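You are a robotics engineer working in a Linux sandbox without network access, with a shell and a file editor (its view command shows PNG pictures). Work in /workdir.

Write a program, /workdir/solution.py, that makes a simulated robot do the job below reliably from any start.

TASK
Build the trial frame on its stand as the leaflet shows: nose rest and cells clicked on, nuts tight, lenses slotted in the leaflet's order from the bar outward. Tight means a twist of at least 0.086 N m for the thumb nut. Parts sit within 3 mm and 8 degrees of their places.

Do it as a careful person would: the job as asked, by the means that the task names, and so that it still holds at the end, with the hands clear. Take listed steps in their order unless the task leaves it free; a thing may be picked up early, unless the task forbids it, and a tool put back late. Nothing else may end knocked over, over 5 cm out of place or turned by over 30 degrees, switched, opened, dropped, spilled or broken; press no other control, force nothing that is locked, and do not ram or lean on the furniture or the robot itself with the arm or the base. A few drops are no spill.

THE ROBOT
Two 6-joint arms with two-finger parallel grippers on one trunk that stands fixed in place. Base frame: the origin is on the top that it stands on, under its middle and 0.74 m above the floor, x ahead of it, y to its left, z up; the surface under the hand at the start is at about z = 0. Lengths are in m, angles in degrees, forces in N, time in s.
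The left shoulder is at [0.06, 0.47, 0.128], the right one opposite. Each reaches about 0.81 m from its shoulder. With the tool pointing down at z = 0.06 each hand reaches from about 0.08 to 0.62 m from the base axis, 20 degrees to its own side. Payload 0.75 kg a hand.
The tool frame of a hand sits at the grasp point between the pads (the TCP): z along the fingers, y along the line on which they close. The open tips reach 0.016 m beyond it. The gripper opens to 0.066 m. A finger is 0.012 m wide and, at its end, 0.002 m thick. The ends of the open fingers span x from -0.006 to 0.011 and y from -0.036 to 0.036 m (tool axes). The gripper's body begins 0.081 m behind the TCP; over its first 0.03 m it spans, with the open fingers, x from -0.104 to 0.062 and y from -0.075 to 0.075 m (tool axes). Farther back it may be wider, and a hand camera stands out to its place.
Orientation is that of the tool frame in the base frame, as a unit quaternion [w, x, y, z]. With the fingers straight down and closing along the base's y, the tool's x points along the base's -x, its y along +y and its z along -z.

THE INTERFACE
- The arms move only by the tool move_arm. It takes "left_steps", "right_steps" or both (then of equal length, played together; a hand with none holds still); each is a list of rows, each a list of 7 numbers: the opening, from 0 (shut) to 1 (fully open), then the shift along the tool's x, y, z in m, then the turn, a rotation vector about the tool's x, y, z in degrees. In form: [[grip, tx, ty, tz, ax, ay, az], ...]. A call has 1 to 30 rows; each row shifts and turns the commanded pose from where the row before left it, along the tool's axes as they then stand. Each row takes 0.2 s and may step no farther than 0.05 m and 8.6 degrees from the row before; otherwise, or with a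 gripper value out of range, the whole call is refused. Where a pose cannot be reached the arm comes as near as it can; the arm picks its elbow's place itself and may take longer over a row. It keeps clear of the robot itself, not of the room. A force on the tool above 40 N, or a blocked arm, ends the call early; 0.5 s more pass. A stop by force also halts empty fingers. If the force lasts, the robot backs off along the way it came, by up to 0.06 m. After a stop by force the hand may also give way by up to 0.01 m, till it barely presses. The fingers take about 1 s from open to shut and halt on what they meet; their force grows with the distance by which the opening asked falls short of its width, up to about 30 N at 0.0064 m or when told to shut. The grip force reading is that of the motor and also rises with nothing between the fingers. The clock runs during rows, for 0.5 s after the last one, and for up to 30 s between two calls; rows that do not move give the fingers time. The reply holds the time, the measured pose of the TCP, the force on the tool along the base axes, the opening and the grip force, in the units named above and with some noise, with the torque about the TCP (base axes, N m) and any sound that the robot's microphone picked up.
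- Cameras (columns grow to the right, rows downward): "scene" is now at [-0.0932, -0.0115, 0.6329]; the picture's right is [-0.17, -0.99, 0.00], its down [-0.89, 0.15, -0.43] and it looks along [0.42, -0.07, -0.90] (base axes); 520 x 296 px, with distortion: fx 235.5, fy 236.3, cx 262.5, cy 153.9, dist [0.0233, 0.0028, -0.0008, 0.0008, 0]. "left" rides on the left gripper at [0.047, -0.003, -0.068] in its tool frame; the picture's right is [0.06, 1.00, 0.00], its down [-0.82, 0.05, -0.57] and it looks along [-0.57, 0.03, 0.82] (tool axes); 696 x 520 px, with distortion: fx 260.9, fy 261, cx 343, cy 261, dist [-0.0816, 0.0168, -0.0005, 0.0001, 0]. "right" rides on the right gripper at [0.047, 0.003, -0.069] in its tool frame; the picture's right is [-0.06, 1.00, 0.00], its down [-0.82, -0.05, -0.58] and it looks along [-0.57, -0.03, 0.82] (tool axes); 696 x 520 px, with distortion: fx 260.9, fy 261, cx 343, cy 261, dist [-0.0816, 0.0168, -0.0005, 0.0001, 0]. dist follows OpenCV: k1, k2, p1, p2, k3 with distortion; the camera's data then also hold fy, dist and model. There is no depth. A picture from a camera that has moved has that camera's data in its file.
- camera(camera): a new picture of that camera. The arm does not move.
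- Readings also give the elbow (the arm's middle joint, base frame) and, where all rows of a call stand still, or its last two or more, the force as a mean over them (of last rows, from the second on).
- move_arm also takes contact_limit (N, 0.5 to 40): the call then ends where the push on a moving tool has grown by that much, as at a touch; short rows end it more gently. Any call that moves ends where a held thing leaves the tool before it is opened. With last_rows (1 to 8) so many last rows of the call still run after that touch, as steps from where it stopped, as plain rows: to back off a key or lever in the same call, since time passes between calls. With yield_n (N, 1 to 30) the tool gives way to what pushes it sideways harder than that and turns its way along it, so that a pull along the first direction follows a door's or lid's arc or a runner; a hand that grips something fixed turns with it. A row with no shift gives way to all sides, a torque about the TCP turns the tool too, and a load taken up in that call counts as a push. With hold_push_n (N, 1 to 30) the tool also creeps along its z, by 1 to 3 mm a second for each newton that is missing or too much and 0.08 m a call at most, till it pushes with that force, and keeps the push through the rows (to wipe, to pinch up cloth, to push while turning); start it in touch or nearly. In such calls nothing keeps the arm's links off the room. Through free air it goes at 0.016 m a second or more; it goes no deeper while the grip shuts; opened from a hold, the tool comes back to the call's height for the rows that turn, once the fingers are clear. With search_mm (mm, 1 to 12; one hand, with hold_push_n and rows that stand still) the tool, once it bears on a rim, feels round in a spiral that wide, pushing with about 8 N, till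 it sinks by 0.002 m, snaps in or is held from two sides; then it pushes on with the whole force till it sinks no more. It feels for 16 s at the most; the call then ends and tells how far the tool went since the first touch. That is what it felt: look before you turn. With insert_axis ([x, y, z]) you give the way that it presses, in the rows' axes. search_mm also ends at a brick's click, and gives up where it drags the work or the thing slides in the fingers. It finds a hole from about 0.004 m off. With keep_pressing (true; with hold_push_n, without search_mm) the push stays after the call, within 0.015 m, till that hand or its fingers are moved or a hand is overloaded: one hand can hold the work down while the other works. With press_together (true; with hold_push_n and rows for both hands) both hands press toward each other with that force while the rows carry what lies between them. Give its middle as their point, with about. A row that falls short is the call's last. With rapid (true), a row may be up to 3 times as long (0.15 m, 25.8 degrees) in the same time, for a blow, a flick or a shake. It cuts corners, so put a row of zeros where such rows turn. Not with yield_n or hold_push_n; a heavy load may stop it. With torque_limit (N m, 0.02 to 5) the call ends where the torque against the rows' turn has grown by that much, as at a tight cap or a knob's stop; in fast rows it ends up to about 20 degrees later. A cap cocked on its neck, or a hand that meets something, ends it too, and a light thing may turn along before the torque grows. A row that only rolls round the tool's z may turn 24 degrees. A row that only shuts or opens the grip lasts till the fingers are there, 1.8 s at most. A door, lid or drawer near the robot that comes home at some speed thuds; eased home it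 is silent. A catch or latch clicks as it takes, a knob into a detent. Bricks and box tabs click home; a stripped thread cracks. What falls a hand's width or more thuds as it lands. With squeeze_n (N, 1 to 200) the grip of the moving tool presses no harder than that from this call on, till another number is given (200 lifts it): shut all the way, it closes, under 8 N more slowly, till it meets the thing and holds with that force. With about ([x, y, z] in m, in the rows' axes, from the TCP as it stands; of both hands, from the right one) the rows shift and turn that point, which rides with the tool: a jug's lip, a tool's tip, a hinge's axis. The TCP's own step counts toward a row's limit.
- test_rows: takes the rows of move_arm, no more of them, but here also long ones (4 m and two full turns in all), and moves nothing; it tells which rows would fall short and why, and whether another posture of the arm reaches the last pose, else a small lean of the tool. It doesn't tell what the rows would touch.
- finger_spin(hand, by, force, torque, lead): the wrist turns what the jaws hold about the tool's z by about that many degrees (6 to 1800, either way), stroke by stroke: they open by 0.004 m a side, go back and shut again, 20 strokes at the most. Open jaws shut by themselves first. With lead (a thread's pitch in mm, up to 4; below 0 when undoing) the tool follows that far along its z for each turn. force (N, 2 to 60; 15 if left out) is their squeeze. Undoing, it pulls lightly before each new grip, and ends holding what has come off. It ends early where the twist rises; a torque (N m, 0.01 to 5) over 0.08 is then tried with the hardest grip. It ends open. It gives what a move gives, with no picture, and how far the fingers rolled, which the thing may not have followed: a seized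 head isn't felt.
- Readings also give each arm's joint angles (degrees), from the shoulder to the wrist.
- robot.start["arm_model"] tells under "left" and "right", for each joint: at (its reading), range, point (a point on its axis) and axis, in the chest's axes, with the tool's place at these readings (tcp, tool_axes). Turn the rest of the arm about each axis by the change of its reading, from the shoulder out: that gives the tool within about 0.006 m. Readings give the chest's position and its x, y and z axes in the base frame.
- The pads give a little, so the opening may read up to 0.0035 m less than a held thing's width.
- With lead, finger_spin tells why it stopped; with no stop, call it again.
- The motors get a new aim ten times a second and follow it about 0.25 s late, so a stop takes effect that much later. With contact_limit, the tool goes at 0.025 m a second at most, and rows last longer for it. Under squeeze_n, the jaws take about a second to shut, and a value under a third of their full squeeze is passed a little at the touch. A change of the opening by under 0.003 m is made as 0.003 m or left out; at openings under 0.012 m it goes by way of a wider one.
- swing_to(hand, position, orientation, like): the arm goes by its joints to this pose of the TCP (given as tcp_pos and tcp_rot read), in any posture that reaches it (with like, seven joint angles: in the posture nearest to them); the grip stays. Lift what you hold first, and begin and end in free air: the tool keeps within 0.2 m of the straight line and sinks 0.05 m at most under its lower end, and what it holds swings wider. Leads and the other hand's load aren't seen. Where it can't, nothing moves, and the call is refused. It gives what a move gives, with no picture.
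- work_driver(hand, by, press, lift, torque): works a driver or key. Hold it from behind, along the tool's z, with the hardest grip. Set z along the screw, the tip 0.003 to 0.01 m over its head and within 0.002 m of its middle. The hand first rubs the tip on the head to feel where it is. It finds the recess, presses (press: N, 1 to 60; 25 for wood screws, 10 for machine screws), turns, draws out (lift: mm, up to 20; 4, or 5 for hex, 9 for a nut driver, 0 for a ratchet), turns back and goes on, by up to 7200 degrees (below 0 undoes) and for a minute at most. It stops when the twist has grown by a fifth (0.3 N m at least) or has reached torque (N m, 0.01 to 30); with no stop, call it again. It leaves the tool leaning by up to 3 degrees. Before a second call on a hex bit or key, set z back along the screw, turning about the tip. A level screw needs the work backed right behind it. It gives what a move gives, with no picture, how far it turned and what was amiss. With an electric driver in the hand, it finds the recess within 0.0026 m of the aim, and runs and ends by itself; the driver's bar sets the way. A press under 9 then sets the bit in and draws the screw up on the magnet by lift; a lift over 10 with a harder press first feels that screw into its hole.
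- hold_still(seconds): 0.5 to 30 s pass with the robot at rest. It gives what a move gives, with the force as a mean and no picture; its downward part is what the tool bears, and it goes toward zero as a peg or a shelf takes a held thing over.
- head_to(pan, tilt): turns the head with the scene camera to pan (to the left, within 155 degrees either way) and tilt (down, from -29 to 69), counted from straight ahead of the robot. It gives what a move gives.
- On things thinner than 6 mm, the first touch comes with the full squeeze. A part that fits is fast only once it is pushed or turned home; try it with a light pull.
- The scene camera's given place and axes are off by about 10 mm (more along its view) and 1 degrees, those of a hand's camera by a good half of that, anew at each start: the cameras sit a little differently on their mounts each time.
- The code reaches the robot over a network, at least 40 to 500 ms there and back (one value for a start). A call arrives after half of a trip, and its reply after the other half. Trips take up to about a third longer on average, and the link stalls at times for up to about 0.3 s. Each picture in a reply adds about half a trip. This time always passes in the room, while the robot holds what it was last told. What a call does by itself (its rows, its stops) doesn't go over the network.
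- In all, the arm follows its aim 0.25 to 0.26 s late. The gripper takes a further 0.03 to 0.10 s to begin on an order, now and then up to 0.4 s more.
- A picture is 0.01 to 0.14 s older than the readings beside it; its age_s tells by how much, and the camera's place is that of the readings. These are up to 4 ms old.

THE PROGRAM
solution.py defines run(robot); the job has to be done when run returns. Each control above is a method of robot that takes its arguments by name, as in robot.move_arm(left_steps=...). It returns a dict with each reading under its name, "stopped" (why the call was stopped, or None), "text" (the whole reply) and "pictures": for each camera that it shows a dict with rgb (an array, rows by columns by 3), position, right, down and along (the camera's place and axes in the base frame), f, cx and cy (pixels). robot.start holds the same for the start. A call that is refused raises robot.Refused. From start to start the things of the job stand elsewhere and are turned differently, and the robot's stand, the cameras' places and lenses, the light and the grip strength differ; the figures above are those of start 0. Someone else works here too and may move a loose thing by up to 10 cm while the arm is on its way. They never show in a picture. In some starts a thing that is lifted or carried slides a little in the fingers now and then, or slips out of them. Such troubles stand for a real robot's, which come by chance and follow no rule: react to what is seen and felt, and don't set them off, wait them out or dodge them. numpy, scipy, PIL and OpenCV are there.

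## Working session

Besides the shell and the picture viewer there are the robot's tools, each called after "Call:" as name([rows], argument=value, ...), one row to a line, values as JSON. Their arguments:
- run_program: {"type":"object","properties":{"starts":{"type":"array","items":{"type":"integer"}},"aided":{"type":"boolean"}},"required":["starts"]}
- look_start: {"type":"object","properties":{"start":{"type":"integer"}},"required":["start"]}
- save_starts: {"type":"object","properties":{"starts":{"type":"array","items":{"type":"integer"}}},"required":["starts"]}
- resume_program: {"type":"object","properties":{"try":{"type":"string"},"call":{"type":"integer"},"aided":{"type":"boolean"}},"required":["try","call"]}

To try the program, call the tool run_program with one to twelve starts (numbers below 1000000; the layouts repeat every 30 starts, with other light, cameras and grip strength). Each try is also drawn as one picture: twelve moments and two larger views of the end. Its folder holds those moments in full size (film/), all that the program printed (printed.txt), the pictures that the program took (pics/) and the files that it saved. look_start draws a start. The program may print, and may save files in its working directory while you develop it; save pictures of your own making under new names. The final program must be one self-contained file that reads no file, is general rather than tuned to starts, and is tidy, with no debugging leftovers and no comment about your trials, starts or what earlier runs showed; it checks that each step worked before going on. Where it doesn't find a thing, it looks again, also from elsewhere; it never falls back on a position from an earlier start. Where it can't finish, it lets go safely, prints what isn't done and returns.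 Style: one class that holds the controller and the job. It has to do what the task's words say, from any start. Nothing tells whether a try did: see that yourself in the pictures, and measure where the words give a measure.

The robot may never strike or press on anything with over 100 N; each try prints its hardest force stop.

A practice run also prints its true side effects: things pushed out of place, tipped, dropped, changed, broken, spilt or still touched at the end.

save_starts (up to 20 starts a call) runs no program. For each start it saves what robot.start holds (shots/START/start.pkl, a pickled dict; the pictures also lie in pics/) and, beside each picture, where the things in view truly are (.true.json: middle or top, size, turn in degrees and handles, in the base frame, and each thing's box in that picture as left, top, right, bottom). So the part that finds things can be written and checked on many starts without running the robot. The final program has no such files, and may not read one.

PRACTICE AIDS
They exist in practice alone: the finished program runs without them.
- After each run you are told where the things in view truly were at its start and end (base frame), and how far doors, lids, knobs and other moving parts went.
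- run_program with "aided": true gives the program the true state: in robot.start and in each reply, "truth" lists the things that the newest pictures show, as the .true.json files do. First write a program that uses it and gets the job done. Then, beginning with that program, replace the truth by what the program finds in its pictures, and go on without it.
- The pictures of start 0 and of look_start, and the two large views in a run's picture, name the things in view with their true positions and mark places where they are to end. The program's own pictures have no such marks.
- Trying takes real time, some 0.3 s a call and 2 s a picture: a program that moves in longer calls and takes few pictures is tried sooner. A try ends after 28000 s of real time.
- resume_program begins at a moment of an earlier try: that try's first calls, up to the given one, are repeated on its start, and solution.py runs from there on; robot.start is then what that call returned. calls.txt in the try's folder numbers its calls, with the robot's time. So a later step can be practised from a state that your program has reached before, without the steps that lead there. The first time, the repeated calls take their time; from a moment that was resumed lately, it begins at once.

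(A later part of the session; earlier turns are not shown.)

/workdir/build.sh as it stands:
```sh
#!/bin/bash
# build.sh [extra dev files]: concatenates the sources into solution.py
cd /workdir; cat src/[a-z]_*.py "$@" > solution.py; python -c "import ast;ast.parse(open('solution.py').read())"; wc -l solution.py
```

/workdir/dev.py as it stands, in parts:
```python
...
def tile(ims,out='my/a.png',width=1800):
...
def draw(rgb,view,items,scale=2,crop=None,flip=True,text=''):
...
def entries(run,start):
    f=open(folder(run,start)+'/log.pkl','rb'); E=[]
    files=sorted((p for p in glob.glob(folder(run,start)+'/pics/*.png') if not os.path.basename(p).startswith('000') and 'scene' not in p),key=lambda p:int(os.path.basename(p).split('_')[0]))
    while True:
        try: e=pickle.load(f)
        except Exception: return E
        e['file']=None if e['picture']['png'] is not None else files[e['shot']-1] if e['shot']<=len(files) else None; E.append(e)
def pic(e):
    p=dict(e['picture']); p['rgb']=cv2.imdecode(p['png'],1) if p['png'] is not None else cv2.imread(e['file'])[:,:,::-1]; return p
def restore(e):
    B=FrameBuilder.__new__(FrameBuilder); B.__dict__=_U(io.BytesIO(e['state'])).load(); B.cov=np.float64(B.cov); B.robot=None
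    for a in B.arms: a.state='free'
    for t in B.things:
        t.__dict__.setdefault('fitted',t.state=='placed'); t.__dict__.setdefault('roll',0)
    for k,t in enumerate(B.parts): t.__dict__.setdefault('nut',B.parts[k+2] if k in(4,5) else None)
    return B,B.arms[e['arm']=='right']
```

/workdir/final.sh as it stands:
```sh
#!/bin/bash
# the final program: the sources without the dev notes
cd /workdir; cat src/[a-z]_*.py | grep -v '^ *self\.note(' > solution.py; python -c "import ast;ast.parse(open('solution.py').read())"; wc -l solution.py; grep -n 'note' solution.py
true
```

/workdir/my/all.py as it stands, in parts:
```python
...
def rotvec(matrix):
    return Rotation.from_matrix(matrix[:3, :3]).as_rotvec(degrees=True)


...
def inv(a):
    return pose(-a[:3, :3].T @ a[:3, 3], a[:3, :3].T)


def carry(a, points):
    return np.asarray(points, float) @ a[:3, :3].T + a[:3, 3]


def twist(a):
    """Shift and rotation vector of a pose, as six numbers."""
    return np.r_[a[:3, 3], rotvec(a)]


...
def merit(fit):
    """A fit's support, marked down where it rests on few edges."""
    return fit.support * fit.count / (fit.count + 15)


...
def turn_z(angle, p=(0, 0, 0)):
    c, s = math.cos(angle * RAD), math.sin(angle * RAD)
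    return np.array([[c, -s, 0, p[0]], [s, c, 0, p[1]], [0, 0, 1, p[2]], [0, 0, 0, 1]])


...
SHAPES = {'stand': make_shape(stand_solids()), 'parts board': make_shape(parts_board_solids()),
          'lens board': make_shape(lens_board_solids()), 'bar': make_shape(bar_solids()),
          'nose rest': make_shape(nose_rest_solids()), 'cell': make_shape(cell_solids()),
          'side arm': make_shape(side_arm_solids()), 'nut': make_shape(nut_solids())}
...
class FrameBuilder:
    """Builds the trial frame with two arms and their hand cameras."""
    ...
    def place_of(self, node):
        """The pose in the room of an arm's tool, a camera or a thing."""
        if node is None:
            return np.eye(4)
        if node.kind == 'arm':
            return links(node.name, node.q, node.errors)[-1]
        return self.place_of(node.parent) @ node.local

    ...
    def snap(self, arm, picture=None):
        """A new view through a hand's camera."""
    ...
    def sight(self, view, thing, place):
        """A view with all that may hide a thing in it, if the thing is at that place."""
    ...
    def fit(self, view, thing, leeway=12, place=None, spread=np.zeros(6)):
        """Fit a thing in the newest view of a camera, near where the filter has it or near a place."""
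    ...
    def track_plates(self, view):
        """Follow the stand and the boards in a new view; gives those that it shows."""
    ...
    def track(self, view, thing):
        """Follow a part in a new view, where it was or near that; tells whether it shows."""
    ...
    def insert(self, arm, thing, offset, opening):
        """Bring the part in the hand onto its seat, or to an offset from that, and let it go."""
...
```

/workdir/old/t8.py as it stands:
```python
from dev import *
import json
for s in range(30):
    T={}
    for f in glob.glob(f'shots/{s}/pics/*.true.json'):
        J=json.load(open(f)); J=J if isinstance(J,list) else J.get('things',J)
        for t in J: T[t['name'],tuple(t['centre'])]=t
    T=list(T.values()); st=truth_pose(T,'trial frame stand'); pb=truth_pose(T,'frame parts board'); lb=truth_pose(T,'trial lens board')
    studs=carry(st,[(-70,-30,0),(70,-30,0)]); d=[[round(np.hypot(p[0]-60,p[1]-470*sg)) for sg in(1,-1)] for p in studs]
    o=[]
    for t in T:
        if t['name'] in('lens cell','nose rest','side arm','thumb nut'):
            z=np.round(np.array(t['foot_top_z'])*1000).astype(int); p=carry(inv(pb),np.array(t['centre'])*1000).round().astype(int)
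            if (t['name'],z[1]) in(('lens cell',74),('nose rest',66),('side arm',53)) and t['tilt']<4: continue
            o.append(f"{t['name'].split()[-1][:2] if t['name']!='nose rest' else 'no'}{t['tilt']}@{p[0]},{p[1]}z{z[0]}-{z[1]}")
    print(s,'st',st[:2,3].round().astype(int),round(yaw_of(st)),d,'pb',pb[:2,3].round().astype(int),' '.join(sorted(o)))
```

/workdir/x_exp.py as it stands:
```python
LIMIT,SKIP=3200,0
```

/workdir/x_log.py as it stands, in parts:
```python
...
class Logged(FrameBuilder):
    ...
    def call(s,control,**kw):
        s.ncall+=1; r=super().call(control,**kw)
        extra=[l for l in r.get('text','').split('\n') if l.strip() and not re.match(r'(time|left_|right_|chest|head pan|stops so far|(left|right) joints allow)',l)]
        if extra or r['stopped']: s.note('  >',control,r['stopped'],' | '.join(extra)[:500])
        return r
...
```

View /workdir/runs/044_start325/film.png

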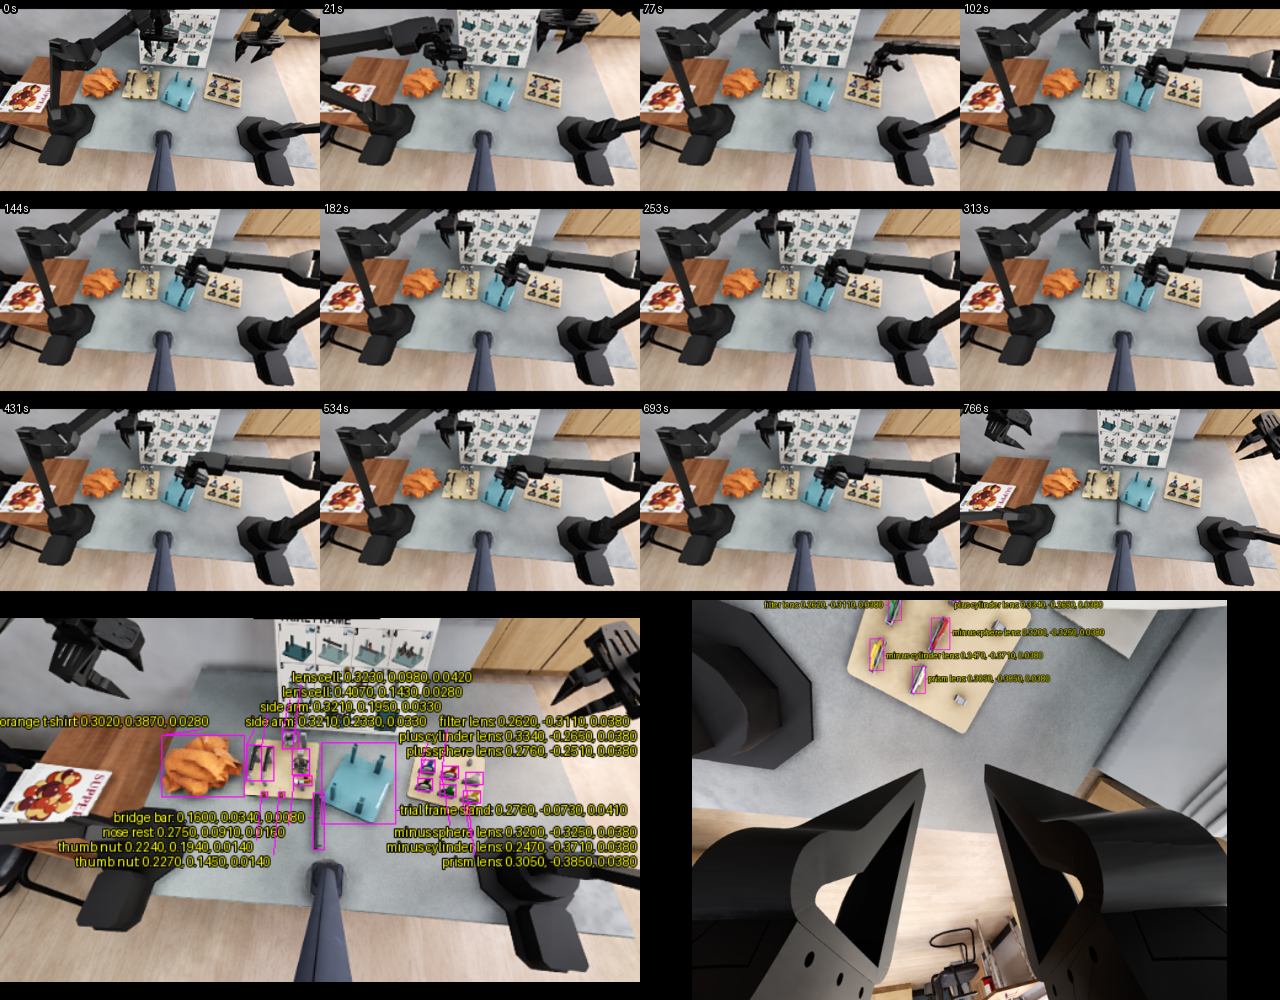

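```bash
cd /workdir; python - <<'E'
import cv2,numpy as np
d='runs/044_start325/pics/'
ims=[cv2.imread(d+f'{k:03d}_right.png') for k in (32,45,50,66,109,223)]
for im,k in zip(ims,(32,45,50,66,109,223)): cv2.putText(im,str(k),(5,20),0,0.7,(255,0,255),2)
ims=[i[:400] for i in ims]
cv2.imwrite('my/a.png',np.vstack([np.hstack(ims[:2]),np.hstack(ims[2:4]),np.hstack(ims[4:])]))
E
sed -n 1,400p src/f_control.py
```

```text
class Setback(Exception):
    """A step did not go as planned."""


class FrameBuilder:
    """Builds the trial frame with two arms and their hand cameras."""

    def __init__(self, robot):
        self.robot = robot
        self.cov = np.zeros((0, 0))
        self.things, self.leaflet = [], pose((455, 0, 0))
        self.heard, self.trouble, self.touched = '', 'none', False
        self.arms = [self.add_arm(hand) for hand in SIDE]
        self.take_readings(robot.start)
        self.stand, self.parts_board, self.lens_board = self.plates = [self.add_thing(name, name) for name in PLATES]
        self.parts = self.add_parts()

    # -- What is known: one filter over the arms' errors and the poses of all things -------------

    def add_unknowns(self, spread):
        count = len(self.cov)
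        self.cov = np.pad(self.cov, (0, len(spread)))
        self.cov[count:, count:] = np.diag(np.square(spread))
        return slice(count, count + len(spread))

    def add_arm(self, hand):
        picture = self.robot.start['pictures'][hand]
        tool = tool_reading(self.robot.start, hand)
        mount = inv(tool) @ camera_reading(picture)
        arm = Node(name=hand, kind='arm', state='free', parent=None, errors=EXACT.copy(), load=None, grip=1.0,
                   at=self.add_unknowns(ERROR_SPREAD), q=joints_for(hand, tool), aim=None, sure=False,
                   way=np.zeros(6), bias=np.zeros((2, 6)), mount=mount, white=grey_level(picture['rgb']),
                   examined=False)
        arm.camera = Node(name=hand + ' camera', kind='camera', parent=arm, local=mount,
                          at=self.add_unknowns((5, 4, 7, 0.4, 0.4, 0.4)))
        return arm

    def add_thing(self, name, model, base=None, goal=None):
        thing = Node(name=name, model=model, kind='lens' if model.endswith(' lens') else model, base=base, goal=goal,
                     shape=SHAPES[model], parent=None, local=None, at=self.add_unknowns(np.zeros(6)), state='unseen',
                     examined=False, fitted=False, done=False, roll=ASKEW,
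                     last_seen=None, blanks=[], failed=[], nut=None, run=0,
                     steps=0, misses=0, pushes=0, reviews=0, impasses=0)
        self.things.append(thing)
        return thing

    def other(self, arm):
        return self.arms[arm is self.arms[0]]

    def riders(self, node):
        """All things that go along with a node."""
        return [rider for thing in self.things if thing.parent is node for rider in (thing, *self.riders(thing))]

    def place_of(self, node):
        """The pose in the room of an arm's tool, a camera or a thing."""
        if node is None:
            return np.eye(4)
        if node.kind == 'arm':
            return links(node.name, node.q, node.errors)[-1]
        return self.place_of(node.parent) @ node.local

    def motion_of(self, node):
        """How a node moves in the room with each of the filter's unknowns."""
        out = np.zeros((6, len(self.cov)))
        while node is not None:
            out[:, node.at] = (error_jacobian(node.name, node.q, node.errors) if node.kind == 'arm'
                               else adjoint(self.place_of(node)))
            node = node.parent
        return out

    def relative_motion(self, thing, node):
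        """The same for a thing as seen from a node, along the thing's own axes."""
        return adjoint(inv(self.place_of(thing))) @ (self.motion_of(thing) - self.motion_of(node))

    def put(self, thing, parent, place, state):
        """Forget where a thing was and take it to be about there."""
        thing.parent, thing.local, thing.state = parent, inv(self.place_of(parent)) @ place, state
        self.cov[thing.at] = self.cov[:, thing.at] = 0

    def doubt(self, thing, spread, place):
        """Covariance for spreads about a thing's middle, along the tool's axes, its own or the room's."""
        axes = thing.local if thing.state == 'held' else np.eye(4) if thing.state in ('placed', 'slotted') else place
        shares = np.r_[1, 1, 1, STAUNCH.get((thing.kind, thing.state), (1, 1, 1))]
        return scatter(pose(thing.shape.middle, axes[:3, :3].T), shares * spread)

    def loosen(self, thing, spread):
        self.cov[thing.at, thing.at] += self.doubt(thing, spread, self.place_of(thing))

    def fuse(self, thing, camera, fit, floor, gate):
        """Update the filter with a fitted pose, unless that is too far from what the filter expects."""
        wanted = inv(self.place_of(camera)) @ fit.place

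        def miss():
            return twist(inv(self.place_of(thing)) @ self.place_of(camera) @ wanted)

        jacobian = self.relative_motion(thing, camera)
        spread = self.cov @ jacobian.T
        prior = jacobian @ spread + 1e-6 * np.eye(6)
        blunt = np.linalg.inv(np.eye(6) + fit.information @ floor)
        information = blunt @ fit.information
        gain = np.linalg.inv(np.eye(6) + information @ prior)
        shift = prior @ gain @ (information @ miss() + blunt @ fit.pull)
        left_over = miss() - shift
        fit.surprise = shift @ np.linalg.solve(prior, shift) + left_over @ information @ left_over
        if fit.surprise > gate:
            return False
        for _ in range(2):
            step = spread @ np.linalg.solve(prior, miss() - left_over)
            for arm in self.arms:
                arm.errors = arm.errors + step[arm.at]
            for node in [arm.camera for arm in self.arms] + self.things:
                if node.local is not None:
                    node.local = stepped(node.local, step[node.at])
        self.cov = self.cov - spread @ gain @ information @ spread.T
        self.cov = (self.cov + self.cov.T) / 2
        return True

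    def set_joints(self, arm, q):
        """Take new joint readings; the tool's own small error fades as the posture changes."""
        kept = math.exp(-np.linalg.norm(q - arm.q) / 60)
        tool = np.arange(arm.at.stop - 6, arm.at.stop)
        arm.q, arm.errors = q, np.r_[arm.errors[:-6], arm.errors[-6:] * kept]
        self.cov[tool] *= kept
        self.cov[:, tool] *= kept
        self.cov[tool, tool] += (1 - kept ** 2 + 0.002) * ERROR_SPREAD[-6:] ** 2

    def take_readings(self, reply):
        for arm in self.arms:
            self.set_joints(arm, joint_reading(reply, arm.name))
            arm.opening = reply[arm.name + '_opening'] * 1000
            arm.force, arm.torque = (np.array(reply[arm.name + key]) for key in ('_ft_force', '_torque'))
        self.heard += reply.get('text', '')
        return reply

    # -- Moving ----------------------------------------------------------------------------------

    def call(self, control, **arguments):
        try:
            return self.take_readings(getattr(self.robot, control)(**arguments))
        except self.robot.Refused as refusal:
            raise Setback(f'{control} was refused: {refusal}') from refusal

    def lead(self, arm, q):
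        """The aim that brings the joints to q."""
        return q + drag(q, arm.way) + arm.bias[(arm.way > 0) * 1, range(6)]

    def posture(self, arm, tool):
        """The joints for a pose of the tool. To reach farther, the hand leans about its fingertips or its load."""
        pivot = carry(tool @ arm.load.local, arm.load.shape.middle) if arm.load else carry(tool, BITE)
        for lean in np.arange(0, 30, 0.5):
            q = joints_for(arm.name, leaning(arm.name, tool, pivot, lean), arm.errors)
            if q[2] >= LOWEST[2] and q[4] <= HIGHEST[4]:
                break
        return np.clip(q, LOWEST, HIGHEST)

    def anchor(self, arm):
        """Set the commanded pose anew, which rows can only change but not tell."""
        aim = self.lead(arm, self.posture(arm, self.place_of(arm)))
        tool = links(arm.name, aim)[-1]
        x, y, z, w = Rotation.from_matrix(tool[:3, :3]).as_quat()
        self.call('swing_to', hand=arm.name, position=(tool[:3, 3] / 1000).tolist(), orientation=[w, x, y, z],
                  like=np.insert(aim, 2, 0).tolist())
        arm.aim, arm.sure = aim, True

    def send(self, arm, aims, **options):
        """Play joint aims as rows; gives the reason if the arm was stopped."""
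        frames = [links(arm.name, arm.aim)[-1]]
        for aim in aims:
            start, end = frames[-1], links(arm.name, aim)[-1]
            step = gap(end, start)
            count = 1 + int(max(np.linalg.norm(step[:3]) / 49, np.linalg.norm(step[3:]) / 8.5))
            frames += [between(start, end, (k + 1) / count) for k in range(count)]
        for first in range(0, len(frames) - 1, 30):
            part = frames[first:first + 31]
            rows = [[arm.grip, *(twist(inv(a) @ b) / (1000, 1000, 1000, 1, 1, 1)).tolist()]
                    for a, b in zip(part, part[1:])]
            reply = self.call('move_arm', **{arm.name + '_steps': rows}, **options)
            if reply['stopped']:
                arm.aim, arm.sure = arm.q, False
                return reply['stopped']
        arm.aim = aims[-1]
        return None

    def move(self, arm, path, pace=32.0, learn=True, **options):
        """Take the joints along a path, at most pace millimetres a row, easing in and out."""
        path = np.array([arm.q, *path])
        tools = [links(arm.name, q)[-1] for q in path]
        steps = np.array([gap(b, a) for a, b in zip(tools, tools[1:])])
        cost = np.max([np.linalg.norm(steps[:, :3], axis=1), np.linalg.norm(steps[:, 3:], axis=1) * 4.2,
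                       np.abs(np.diff(path, axis=0)).max(1) * 3], 0)
        done = np.r_[0, np.cumsum(cost + 1e-6)]
        count = int(done[-1] / pace + min(2.9, 1 + done[-1] / 8))
        speed = np.minimum(1, np.minimum(np.arange(1, count + 1) / 2, np.arange(count, 0, -1) / 4))
        marks = np.cumsum(speed) / speed.sum() * done[-1]
        aims, last, stride = [], arm.q, np.zeros(6)
        for q in np.array([np.interp(marks, done, joint) for joint in path.T]).T:
            way = np.where(np.abs(q - last) > 0.02, np.sign(q - last), arm.way)
            stride = np.where(way == arm.way, stride, 0) + np.abs(q - last)
            arm.way, last = way, q
            aims.append(self.lead(arm, q))
        stopped = self.send(arm, aims, **options)
        arm.wanted, arm.trim = path[-1], np.zeros(6)
        if learn and not stopped:
            miss = (arm.aim - self.lead(arm, arm.q)) * (stride > 0.6)
            if np.abs(miss).max() > 1.2:
                arm.sure = False
            else:
                forward = (arm.way > 0) * 1
                arm.bias[forward, range(6)] += 0.3 * miss
                arm.bias[1 - forward, range(6)] += 0.15 * miss
        arm.offset = arm.bias[(arm.way > 0) * 1, range(6)]
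        return stopped

    def inch(self, arm, tool, key, along):
        """One short stage of an approach along a direction; gives the reason if the arm was stopped.

        It makes up for what the last stage missed at a key point of the tool.
        """
        def joints(place):
            return self.posture(arm, place @ pose(-key))

        here, last, goal = (place @ pose(key) for place in (
            self.place_of(arm), links(arm.name, arm.wanted, arm.errors)[-1], tool))
        shift, turn = np.split(gap(last, here), 2)
        miss = np.r_[shift - 0.7 * along * (shift @ along), along * (turn @ along)]
        arm.trim = arm.trim + 0.5 * miss
        arm.way = np.clip((joints(nudge(here, miss + gap(goal, last))) - arm.q) / 0.08, -1, 1)
        start, end = joints(nudge(last, arm.trim)), joints(nudge(goal, arm.trim))
        arm.wanted = joints(goal)
        return self.send(arm, [q + drag(q, arm.way) + arm.offset for q in ((start + 2 * end) / 3, end)])

    def roll(self, arm, *moves):
        """For each move (opening, angle): set the grip and then turn the hand about its own axis."""
        rows = []
        for opening, angle in moves:
            arm.grip, count = opening / 66, 1 + int(abs(angle) / 23.9)
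            rows += [[arm.grip, 0, 0, 0, 0, 0, turn] for turn in [0] + [angle / count] * count]
            arm.aim = arm.aim - SIDE[arm.name] * angle * np.eye(6)[5]
        stopped = self.call('move_arm', **{arm.name + '_steps': rows})['stopped']
        if stopped:
            arm.aim, arm.sure = arm.q, False
        self.check(arm, stopped)

    def relax(self, arm):
        """Take the push off a hand, so that it stays where it is when it lets go."""
        arm.way, arm.wanted, arm.trim = arm.way / 2, arm.q, np.zeros(6)
        self.send(arm, [arm.q + drag(arm.q, arm.way) + arm.offset])

    def set_grip(self, arm, opening):
        arm.grip = min(1.0, opening / 66)
        self.send(arm, [arm.aim])

    def line_to(self, arm, *tools):
        """The joint path that takes the tool straight from pose to pose."""
        path = []
        for start, end in zip((self.place_of(arm), *tools), tools):
            count = 1 + int(np.linalg.norm(gap(end, start) * (1, 1, 1, 2, 2, 2)) / 8)
            path += [self.posture(arm, between(start, end, (k + 1) / count)) for k in range(count)]
        return path

    def aside(self, arm, tool, points, along):
        """How far points that ride with the tool are beside their places, across a direction."""
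        miss = carry(tool, points) - carry(self.place_of(arm), points)
        return miss - np.outer(miss @ along, along)
```

View /workdir/my/a.png

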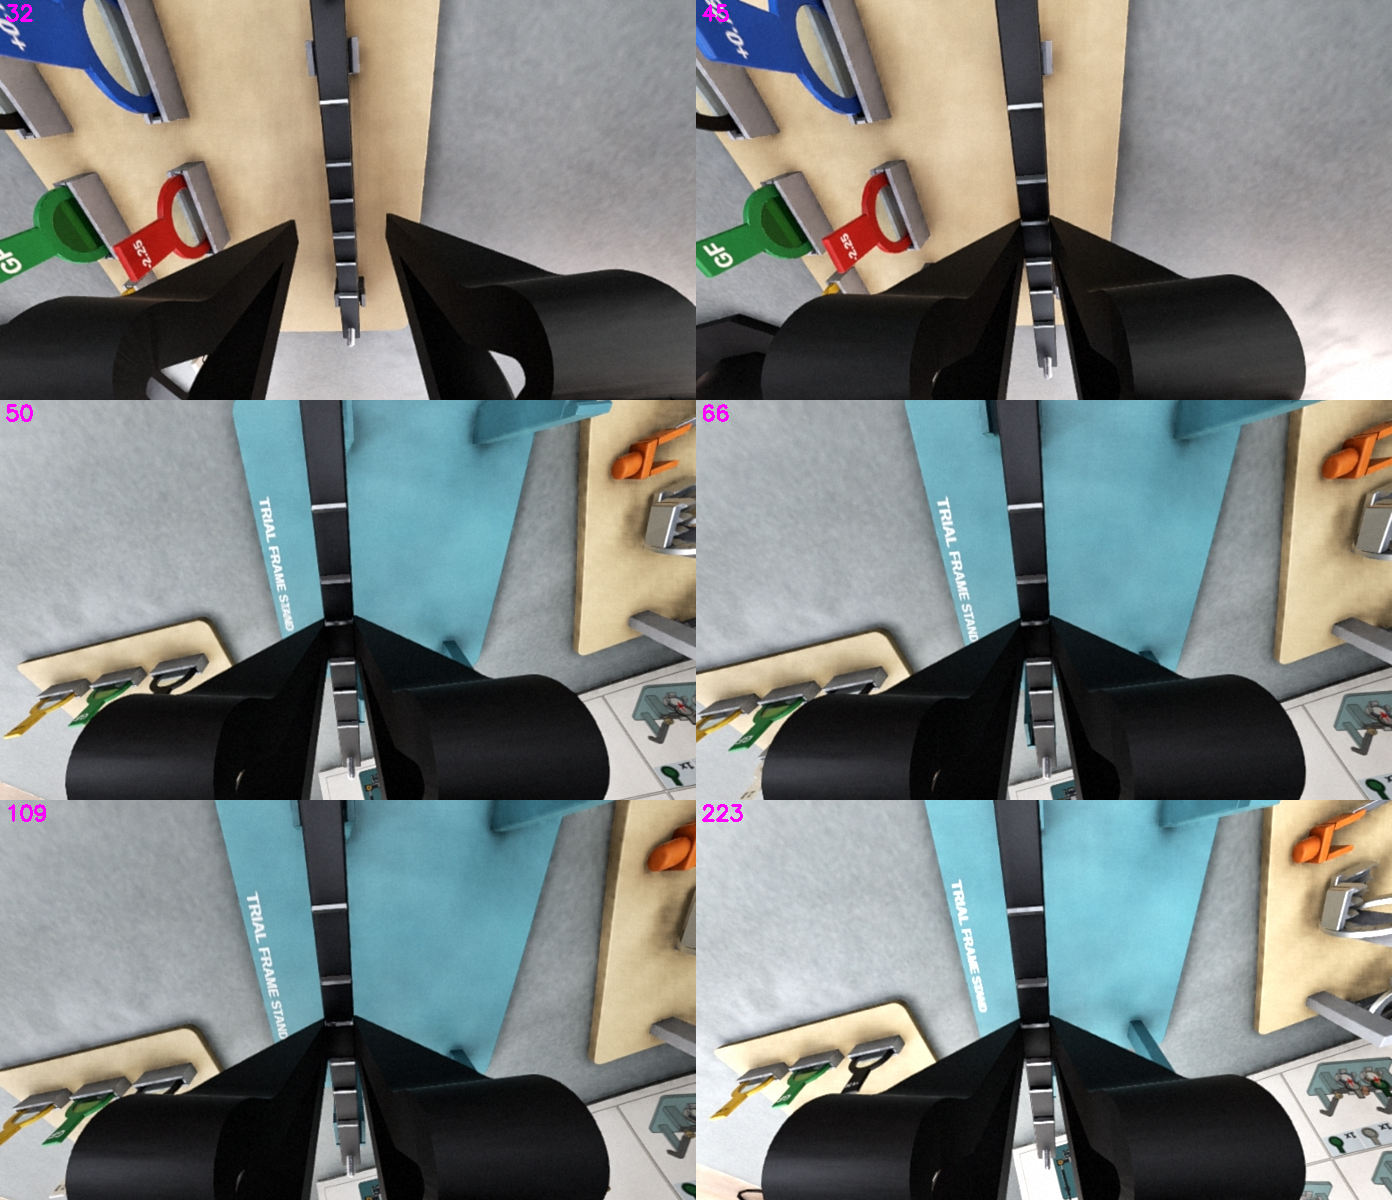

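```bash
cd /workdir; cat dev.py | head -120; cat t8.py | head -50
```

```text
import glob,pickle,time,sys
exec(compile(''.join(open(f).read() for f in sorted(glob.glob('/workdir/src/[a-z]_*.py'))),'/workdir/my/all.py','exec'))
open('/workdir/my/all.py','w').write(''.join(open(f).read() for f in sorted(glob.glob('/workdir/src/[a-z]_*.py'))))
from lib import sheet,load
np.set_printoptions(precision=2,suppress=True,linewidth=190)
def tile(ims,out='my/a.png',width=1800):
    rows=[[]]
    for im in ims:
        if rows[-1] and sum(i.shape[1]+4 for i in rows[-1])+im.shape[1]>width: rows.append([])
        rows[-1].append(im)
    R=[]
    for r in rows:
        h=max(i.shape[0] for i in r); x=np.hstack([cv2.copyMakeBorder(i,0,h-i.shape[0]+4,0,4,0) for i in r]); R.append(x)
    w=max(r.shape[1] for r in R); cv2.imwrite(out,np.vstack([cv2.copyMakeBorder(r,0,0,0,w-r.shape[1],0) for r in R]))
MOUNT={'left':pose((47.05,-2.82,-68.7),(-28.083,-26.428,83.64)),'right':pose((47.05,2.82,-68.7),(-26.85,-28.553,90.216))}
def start_truth(s):
    import json; T={}
    for f in glob.glob(f'/workdir/shots/{s}/pics/*.true.json'):
        for t in json.load(open(f))['things']: T[t['name'],tuple(t['centre'])]=t
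    return list(T.values())
class Fake:
    class Refused(Exception): pass
    def __init__(s,start): s.start=start
def fake(s): return Fake(pickle.load(open(f'/workdir/shots/{s}/start.pkl','rb')))
def draw(rgb,view,items,scale=2,crop=None,flip=True,text=''):
    "items: (shape, place in room[, others]) or fit lines"
    im=cv2.resize(np.uint8(rgb)[:,:,::-1],None,fx=scale,fy=scale,interpolation=cv2.INTER_CUBIC); P=[]
    for it in items:
        o=outline(view,it[0],inv(view.pose)@it[1],it[2] if len(it)>2 else (),2.5); P.append(o.pixel)
        if not len(o.pixel): continue
        off,w=find_edges(view,o,3); g=borne_out(off,w,np.zeros(len(off)),1.0)
        for p,gg in zip(o.pixel,g): cv2.circle(im,tuple(np.round(((p+0.5)*scale-0.5)*4).astype(int)),3,(0,255,0) if gg>0.3 else (0,0,255),-1,cv2.LINE_AA,2)
    if crop is not None and len(np.vstack(P)):
        P=np.vstack(P if crop>0 else P[-1:]); lo=np.maximum(0,(P.min(0)-abs(crop))*scale).astype(int); hi=((P.max(0)+abs(crop))*scale).astype(int); im=im[lo[1]:hi[1],lo[0]:hi[0]]
    im=np.ascontiguousarray(im[::-1,::-1] if flip else im)
    if text: cv2.putText(im,text,(3,14),0,0.5,(255,0,255),1,cv2.LINE_AA)
    return im
STARTS=list(range(30))+[46,76,106,136,166,196,226,256]
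class Sim:
    "kinematic stand-in for the robot: rows are followed exactly"
    class Refused(Exception): pass
    def __init__(s,n):
        s.start=fake(n).start; s.T={h:tool_reading(s.start,h) for h in SIDE}; s.op={h:66. for h in SIDE}; s.t=0; s.q={h:joints_for(h,s.T[h]) for h in SIDE}
        s.m={h:inv(s.T[h])@camera_reading(s.start['pictures'][h]) for h in SIDE}
    def reply(s):
        r={'stopped':None,'time':s.t,'text':''}
        for h,T in s.T.items():
            q=s.q[h]; T=links(h,q)[-1]; x,y,z,w=Rotation.from_matrix(T[:3,:3]).as_quat()
            r.update({h+'_tcp_pos':T[:3,3]/1000,h+'_tcp_rot':[w,x,y,z],h+'_joint angles':np.insert(q,2,0),h+'_opening':s.op[h]/1000,h+'_ft_force':[0,0,0],h+'_torque':[0,0,0],h+'_grip_force':0})
        return r
    def play(s,h):
        a=joints_for(h,s.T[h]); s.q[h]=np.clip(s.q[h],a-drag(a,1),a-drag(a,-1))
    def swing_to(s,hand,position,orientation,like):
        s.T[hand]=tool_reading({hand+'_tcp_pos':position,hand+'_tcp_rot':orientation},hand); s.play(hand); return s.reply()
    def move_arm(s,**kw):
        for h in SIDE:
            for r in kw.get(h+'_steps',[]): s.T[h]=s.T[h]@pose(np.array(r[1:4])*1000,r[4:]); s.op[h]=66*r[0]; s.t+=0.2; s.play(h)
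        return s.reply()
    def camera(s,camera):
        C=tool_reading(s.reply(),camera)@s.m[camera]; p=dict(s.start['pictures'][camera]); p.update(position=C[:3,3]/1000,right=C[:3,0],down=C[:3,1],along=C[:3,2]); return {'pictures':{camera:p}}
import io,os,json
class _U(pickle.Unpickler):
    def persistent_load(s,k): return SHAPES.get(k)
    def find_class(s,m,n): return Node if n in('Node','SimpleNamespace') else super().find_class(m,n)
def folder(run,start): return f'/workdir/runs/{run:03d}_start{start}'
def entries(run,start):
    f=open(folder(run,start)+'/log.pkl','rb'); E=[]
    files=sorted((p for p in glob.glob(folder(run,start)+'/pics/*.png') if not os.path.basename(p).startswith('000') and 'scene' not in p),key=lambda p:int(os.path.basename(p).split('_')[0]))
    while True:
        try: e=pickle.load(f)
        except Exception: return E
        e['file']=None if e['picture']['png'] is not None else files[e['shot']-1] if e['shot']<=len(files) else None; E.append(e)
def pic(e):
    p=dict(e['picture']); p['rgb']=cv2.imdecode(p['png'],1) if p['png'] is not None else cv2.imread(e['file'])[:,:,::-1]; return p
def restore(e):
    B=FrameBuilder.__new__(FrameBuilder); B.__dict__=_U(io.BytesIO(e['state'])).load(); B.cov=np.float64(B.cov); B.robot=None
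    for a in B.arms: a.state='free'
    for t in B.things:
        t.__dict__.setdefault('fitted',t.state=='placed'); t.__dict__.setdefault('roll',0)
    for k,t in enumerate(B.parts): t.__dict__.setdefault('nut',B.parts[k+2] if k in(4,5) else None)
    return B,B.arms[e['arm']=='right']
# bias of held part relative to stand at the last look before an insertion: estimate - truth, in the stand's frame
exec(open('dev.py').read()); import re
TN={'bridge bar':'bar','lens cell':'cell','thumb nut':'nut','nose rest':'nose rest','side arm':'side arm','minus sphere lens':'red lens','plus sphere lens':'black lens','minus cylinder lens':'yellow lens','plus cylinder lens':'blue lens','filter lens':'green lens','prism lens':'white lens'}
if os.environ.get('MOD'): exec(os.environ['MOD'])
R={}
for d in sorted(sum((glob.glob(f'runs/{int(r):03d}_start*') for r in sys.argv[1].split(',')),[])):
    run,s=map(int,re.findall(r'\d+',d)); got=set()
    for e in entries(run,s):
        if 'insert' not in e['where'] or 'approach' not in e['where'] or not e['truth'] or not e['file']: continue
        B,arm=restore(e); t=arm.load
        if t is None or t.name in got or (len(sys.argv)>2 and t.kind!=sys.argv[2]): continue
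        got.add(t.name)
        for x in B.things: x.shape=SHAPES[x.model]
        v=B.snap(arm,pic(e)); B.track_plates(v)
        S=[x for x in e['truth'] if x['name']=='trial frame stand']; C=[x for x in e['truth'] if TN.get(x['name'])==t.model]
        if not S or not C: continue
        S=turn_z(S[0]['yaw'],np.array(S[0]['centre'])*(1000,1000,0))
        def err(place):
            est=carry(inv(B.place_of(B.stand))@place,t.shape.middle); return min((est-carry(inv(S),np.array(c['centre'])*1000) for c in C),key=np.linalg.norm)
        f=B.fit(v,t,spread=(3,0.3,3,1,3,1)); B.track(v,t)
        tool=inv(B.place_of(B.stand))@B.place_of(arm); sg=np.sign(tool[0,0])
        R.setdefault(t.kind,[]).append(np.r_[err(B.place_of(t)),err(f.place),sg,merit(f)])
        if os.environ.get("V"): print(run,s,e["shot"],t.name,R[t.kind][-1])
for k,r in R.items():
    r=np.array(r); x=r[:,:6].copy(); x[:,[0,3]]*=r[:,6:7]
    print(k,len(r),'filter',x[:,:3].mean(0),x[:,:3].std(0),'free',x[:,3:].mean(0),x[:,3:].std(0),'merit',r[:,7].mean().round(2))
```

```bash
cd /workdir; V=1 timeout 550 python t8.py 35,37,43 bar
```

```text
35 100 14 bar [-0.31  0.69  2.1  -0.34  0.71  2.14 -1.    0.69]
35 103 14 bar [-0.13 -0.45  2.05 -0.12 -0.45  2.02 -1.    0.63]
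35 118 14 bar [-0.24 -0.55  1.51 -0.23 -0.55  1.14 -1.    0.65]
35 119 14 bar [ 0.19  0.75  1.68  0.19  0.77  1.74 -1.    0.72]
35 77 14 bar [-0.83 -0.55 -0.77 -0.88 -0.42 -1.04  1.    0.66]
35 80 14 bar [-0.28 -0.17  1.42 -0.26 -0.18  1.35 -1.    0.61]
35 81 14 bar [ 0.05  1.19  1.59  0.05  1.21  1.61 -1.    0.71]
35 82 14 bar [-0.75 -0.62  1.82 -0.75 -0.61  1.85 -1.    0.67]
35 84 14 bar [-0.09  0.22  1.55 -0.06  0.21  1.34 -1.    0.63]
35 90 14 bar [-0.44  0.73  1.18 -0.44  0.73  1.16 -1.    0.69]
35 95 14 bar [-0.61 -0.25  1.44 -0.6  -0.25  1.5  -1.    0.67]
35 97 14 bar [ 0.24  0.27  2.26  0.11  0.24  1.63 -1.    0.57]
37 101 14 bar [ 0.04  0.35  2.28  0.02  0.35  1.48 -1.    0.69]
37 102 14 bar [-0.35 -0.12  1.06 -0.37 -0.17  0.94 -1.    0.58]
37 104 14 bar [-0.06 -1.03  2.14 -0.06 -1.03  2.15 -1.    0.69]
37 105 14 bar [-0.47  0.86  0.73 -0.54  0.87  0.86 -1.    0.73]
37 107 14 bar [ 0.61 -0.5   0.78  0.61 -0.52  0.85  1.    0.6 ]
37 108 14 bar [ 0.53 -0.09  2.27  0.53 -0.09  2.31 -1.    0.68]
37 109 14 bar [-0.57 -0.6   1.8  -0.55 -0.65  1.82 -1.    0.66]
37 113 14 bar [-0.48  0.47  1.56 -0.5   0.5   1.54 -1.    0.69]
37 114 14 bar [ 0.08 -0.07  1.73  0.08 -0.11  1.28 -1.    0.71]
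37 127 14 bar [ 0.61  0.06  1.93  0.62  0.07  1.96 -1.    0.71]
37 286 14 bar [-0.07 -0.29  1.02  0.   -0.31  0.96 -1.    0.71]
37 98 14 bar [ 0.46 -0.11  2.6   0.44 -0.11  2.67 -1.    0.72]
43 342 14 bar [-0.11 -0.31  1.96 -0.11 -0.33  1.93 -1.    0.65]
43 343 14 bar [ 0.15 -0.38  1.58  0.19 -0.39  2.13 -1.    0.6 ]
43 344 14 bar [-0.52 -0.55  2.09 -0.51 -0.66  2.08 -1.    0.73]
43 345 14 bar [-0.25  0.55  1.45 -0.32  0.58  1.62 -1.    0.64]
43 346 14 bar [-1.8  -0.7   2.66 -0.79 -0.72  1.84 -1.    0.69]
43 347 14 bar [ 0.72 -0.08  2.34  0.71 -0.06  2.3   1.    0.72]
43 348 14 bar [ 0.31 -0.08  3.39  0.33 -0.04  3.32 -1.    0.67]
43 349 14 bar [ 0.37 -0.38  1.61  0.37 -0.39  1.61  1.    0.65]
43 350 14 bar [ 0.51 -0.2   1.57  0.43 -0.31  1.8  -1.    0.63]
43 351 14 bar [ 0.41  0.66  0.73  1.38  0.57 -0.61 -1.    0.71]
43 352 14 bar [ 0.01 -0.05  1.95  0.06 -0.05  1.68 -1.    0.7 ]
43 353 14 bar [-0.56  0.91  2.52 -0.54  0.9   2.48 -1.    0.59]
bar 36 filter [ 0.15 -0.01  1.71] [0.49 0.53 0.7 ] free [ 0.1  -0.02  1.59] [0.48 0.54 0.78] merit 0.67
```

```bash
cd /workdir; for r in 25 30 35 37 43; do for d in runs/0${r}_start*; do echo -n "$(basename $d | sed 's/.*start//'):$(grep -c 'SETBACK the bar does not go in' $d/log.txt) "; done; echo; done; cat runs/0{25,30,35,37,43}_start*/log.txt | grep -o "SETBACK the .* does not go in" | sed -E 's/(left|right) //' | sort | uniq -c; python - <<'E'
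import sys; sys.path.insert(0,'/workdir')
from dev import *
e=entries(43,346)[14]; print([t for t in e['truth'] if 'bar' in t['name'] or 'stand' in t['name']])
E
```

```text
60:0 65:0 67:0 68:0 70:0 71:0 72:3 73:0 74:0 75:0 78:0 83:0 
61:0 62:0 63:0 64:0 66:0 69:0 79:0 85:0 86:0 87:0 88:0 89:0 
100:0 103:0 118:0 119:0 77:0 80:0 81:0 82:0 84:0 90:0 95:0 97:0 
101:0 102:0 104:0 105:0 107:0 108:0 109:0 113:0 114:0 127:0 286:0 98:0 
342:0 343:0 344:0 345:0 346:3 347:0 348:0 349:0 350:0 351:0 352:0 353:0 
      6 SETBACK the bar does not go in
      3 SETBACK the cell does not go in
      1 SETBACK the green lens does not go in
      4 SETBACK the nut does not go in
      3 SETBACK the red lens does not go in
      3 SETBACK the side arm does not go in
      1 SETBACK the white lens does not go in
      2 SETBACK the yellow lens does not go in
[{'name': 'trial frame stand', 'centre': [0.291, 0.031, 0.041], 'size': [0.184, 0.16, 0.082], 'yaw': 91.0, 'tilt': 0, 'foot_top_z': [0.0, 0.082]}, {'name': 'bridge bar', 'centre': [0.322, 0.032, 0.117], 'size': [0.156, 0.01, 0.023], 'yaw': 91.0, 'tilt': 1, 'foot_top_z': [0.104, 0.13]}]
```

```bash
cd /workdir/my; cat > q82.py <<'E'
import sys; sys.path.insert(0,'/workdir')
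from dev import *
FrameBuilder.note=lambda s,*a:None
run,s=int(sys.argv[1]),int(sys.argv[2]); ims=[]
for e in entries(run,s):
    if not int(sys.argv[3])<=e['shot']<=int(sys.argv[4]) or not e['file']: continue
    B,arm=restore(e)
    for x in B.things: x.shape=SHAPES[x.model]
    t=B.parts[0]
    if arm.load is not t: continue
    v=B.snap(arm,pic(e)); was=inv(B.place_of(arm))@B.place_of(B.stand); B.track_plates(v)
    S=[x for x in e['truth'] if x['name']=='trial frame stand']; C=[x for x in e['truth'] if x['name']=='bridge bar']
    if not S or not C: continue
    S=turn_z(S[0]['yaw'],np.array(S[0]['centre'])*(1000,1000,0))
    def err(place,st=None): return carry(inv(B.place_of(B.stand) if st is None else st)@place,t.shape.middle)-carry(inv(S),np.array(C[0]['centre'])*1000)
    f=B.fit(v,t,spread=(3,0.3,3,1,3,1)); g=B.fit(v,B.stand,spread=(3,3,2,0.7,0.7,1)); e0=err(B.place_of(t)); e1=err(f.place); e2=err(f.place,g.place); B.track(v,t)
    print(e['shot'],e['where'][-2],'before',e0,'after',err(B.place_of(t)),'free bar',e1,round(merit(f),2),'both free',e2,'local',twist(t.local)[:3],'tilt est',rotvec(inv(B.place_of(B.stand))@B.place_of(t)),C[0]['tilt'])
    ims.append(draw(pic(e)['rgb'],v,[(B.stand.shape,B.place_of(B.stand),B.sight(v,B.stand,B.place_of(B.stand))[1]),(t.shape,B.place_of(t))],2,flip=False)[:800,350:1250])
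tile(ims[:2],out='/workdir/my/a.png',width=1900)
E
python q82.py 43 346 12 26; python q82.py 25 72 12 26;  python q82.py 43 346 14 16 >/dev/null
```

```text
12 pick before [-0.44  0.53  1.67] after [-0.57  0.56  0.69] free bar [-0.63  0.56  0.6 ] 0.64 both free [-0.63  0.56  0.6 ] local [ 2.19 -0.05  8.53] tilt est [   0.77   -1.52 -176.51] 0
13 see_seat before [-1.08 -0.24  1.81] after [-1.72 -0.23  2.13] free bar [-0.78 -0.23  1.33] 0.69 both free [-1.68 -0.92  1.11] local [ 2.78 -0.04  8.03] tilt est [-0.   -0.81  0.06] 1
14 approach before [-1.74 -0.68  2.62] after [-1.8  -0.7   2.66] free bar [-0.79 -0.72  1.84] 0.69 both free [-0.81 -0.53  2.  ] local [ 2.82 -0.05  7.98] tilt est [-0.04  0.    0.08] 0
15 approach before [-1.73  0.04  1.99] after [-1.76  0.04  2.01] free bar [-0.74 -0.    1.2 ] 0.65 both free [-1.21  0.    1.39] local [ 2.84 -0.06  7.96] tilt est [-0.04  0.01 -0.19] 0
16 see_seat before [-1.71 -0.42  1.8 ] after [-1.93 -0.41  1.95] free bar [-0.79 -0.41  0.94] 0.66 both free [-0.7  -0.42  1.05] local [ 3.04 -0.05  7.76] tilt est [-0.22 -1.53  0.07] 2
17 approach before [-1.56  0.1   2.05] after [-1.59  0.1   2.1 ] free bar [-0.54  0.1   1.15] 0.62 both free [-0.6   0.21  1.07] local [ 3.06 -0.04  7.71] tilt est [-0.01  0.06  0.07] 0
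18 approach before [-1.55 -0.21  2.11] after [-1.54 -0.21  2.1 ] free bar [-0.45 -0.26  1.18] 0.65 both free [-0.67 -0.28  1.15] local [ 3.06 -0.05  7.72] tilt est [ 0.09 -0.22  0.02] 0
19 approach before [-1.3  -0.43  1.7 ] after [-1.28 -0.43  1.68] free bar [-0.17 -0.42  0.69] 0.65 both free [-0.34 -0.4   0.88] local [ 3.05 -0.05  7.74] tilt est [-0.09  0.1  -0.1 ] 0
20 see_seat before [-1.96 -0.02  1.91] after [-1.29 -0.01  1.32] free bar [-1.1 -0.   1.2] 0.71 both free [-0.96 -0.01  1.25] local [ 2.52 -0.04  8.45] tilt est [ 0.17 -1.7   0.08] 2
21 approach before [-1.09 -0.76  1.62] after [-1.02 -0.76  1.59] free bar [-0.91 -0.75  1.55] 0.7 both free [-1.08 -0.86  1.25] local [ 2.47 -0.04  8.5 ] tilt est [-0.08  0.13 -0.  ] 0
22 approach before [-0.69 -0.45  2.11] after [-0.65 -0.46  2.07] free bar [-0.56 -0.5   1.94] 0.67 both free [-0.82 -0.53  1.57] local [ 2.44 -0.05  8.55] tilt est [-0.14  0.07  0.02] 0
23 see_seat before [ 0.03 -0.59  1.21] after [-0.18 -0.59  1.72] free bar [-0.25 -0.59  1.83] 0.73 both free [0.12 0.21 2.38] local [ 2.57 -0.05  8.01] tilt est [ 0.13 -1.41  0.06] 2
24 approach before [-0.63 -0.43  2.54] after [-0.65 -0.44  2.55] free bar [-0.69 -0.45  2.56] 0.71 both free [-0.77 -0.41  2.6 ] local [ 2.59 -0.05  8.  ] tilt est [-0.25  0.02  0.02] 1
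25 approach before [ 0.13 -0.25  1.76] after [ 0.11 -0.25  1.78] free bar [ 0.09 -0.24  1.82] 0.69 both free [ 0.14 -0.24  1.98] local [ 2.6  -0.05  7.99] tilt est [-0.03 -0.26 -0.2 ] 1
12 pick before [-0.69 -0.01  1.72] after [-0.76  0.31  1.24] free bar [-0.77  0.32  1.24] 0.75 both free [-0.77  0.32  1.24] local [4.25 0.   8.53] tilt est [ -1.79   1.79 -80.1 ] 1
13 see_seat before [-0.33  0.65  1.31] after [-0.34  0.62  1.33] free bar [-0.34  0.6   1.31] 0.61 both free [-0.28  0.69  1.56] local [ 4.27 -0.01  8.51] tilt est [-0.65 -0.13  0.01] 1
14 approach before [-0.2  -0.12  1.9 ] after [-0.21 -0.13  1.89] free bar [-0.21 -0.16  1.85] 0.61 both free [-0.15 -0.3   1.92] local [ 4.27 -0.02  8.52] tilt est [-0.07  0.33 -0.1 ] 1
15 approach before [-0.37  0.43  1.73] after [-0.37  0.41  1.73] free bar [-0.37  0.35  1.7 ] 0.59 both free [-0.52  0.21  2.08] local [ 4.27 -0.04  8.52] tilt est [-0.49  0.2  -0.11] 1
16 approach before [-0.05  0.58  2.01] after [-0.05  0.57  2.  ] free bar [-0.04  0.5   1.9 ] 0.58 both free [-0.08  0.31  1.99] local [ 4.27 -0.05  8.53] tilt est [-0.19  0.14 -0.14] 1
```

View /workdir/my/a.png

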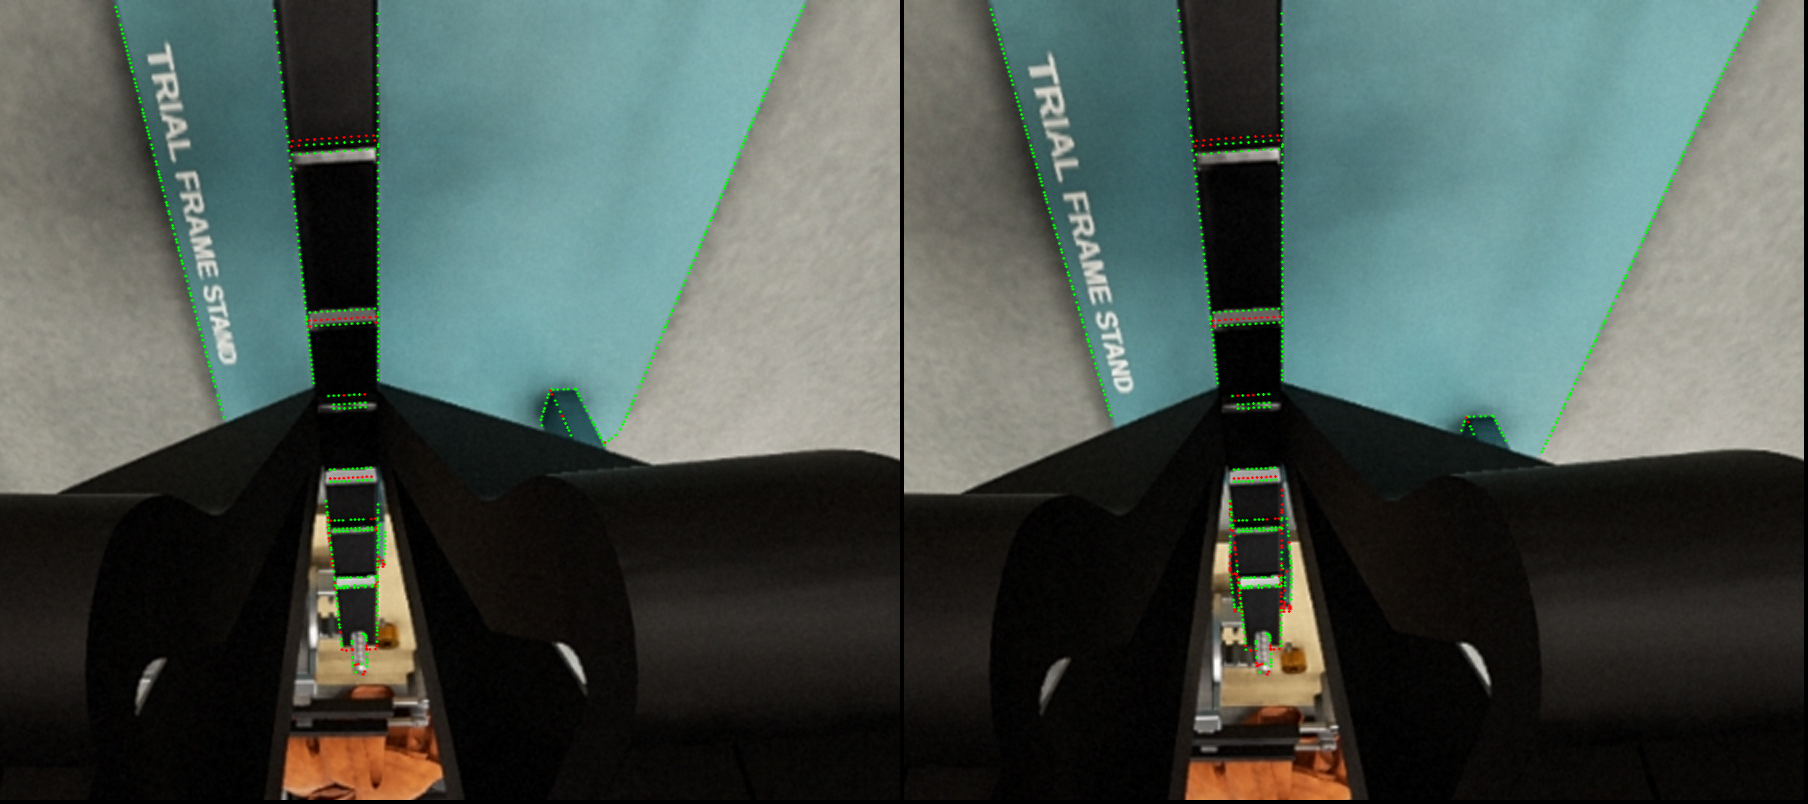

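```bash
cd /workdir; echo 'LIMIT,SKIP=260,0' > x_exp.py; ./build.sh x_log.py x_exp.py
```

```text
2773 solution.py
```

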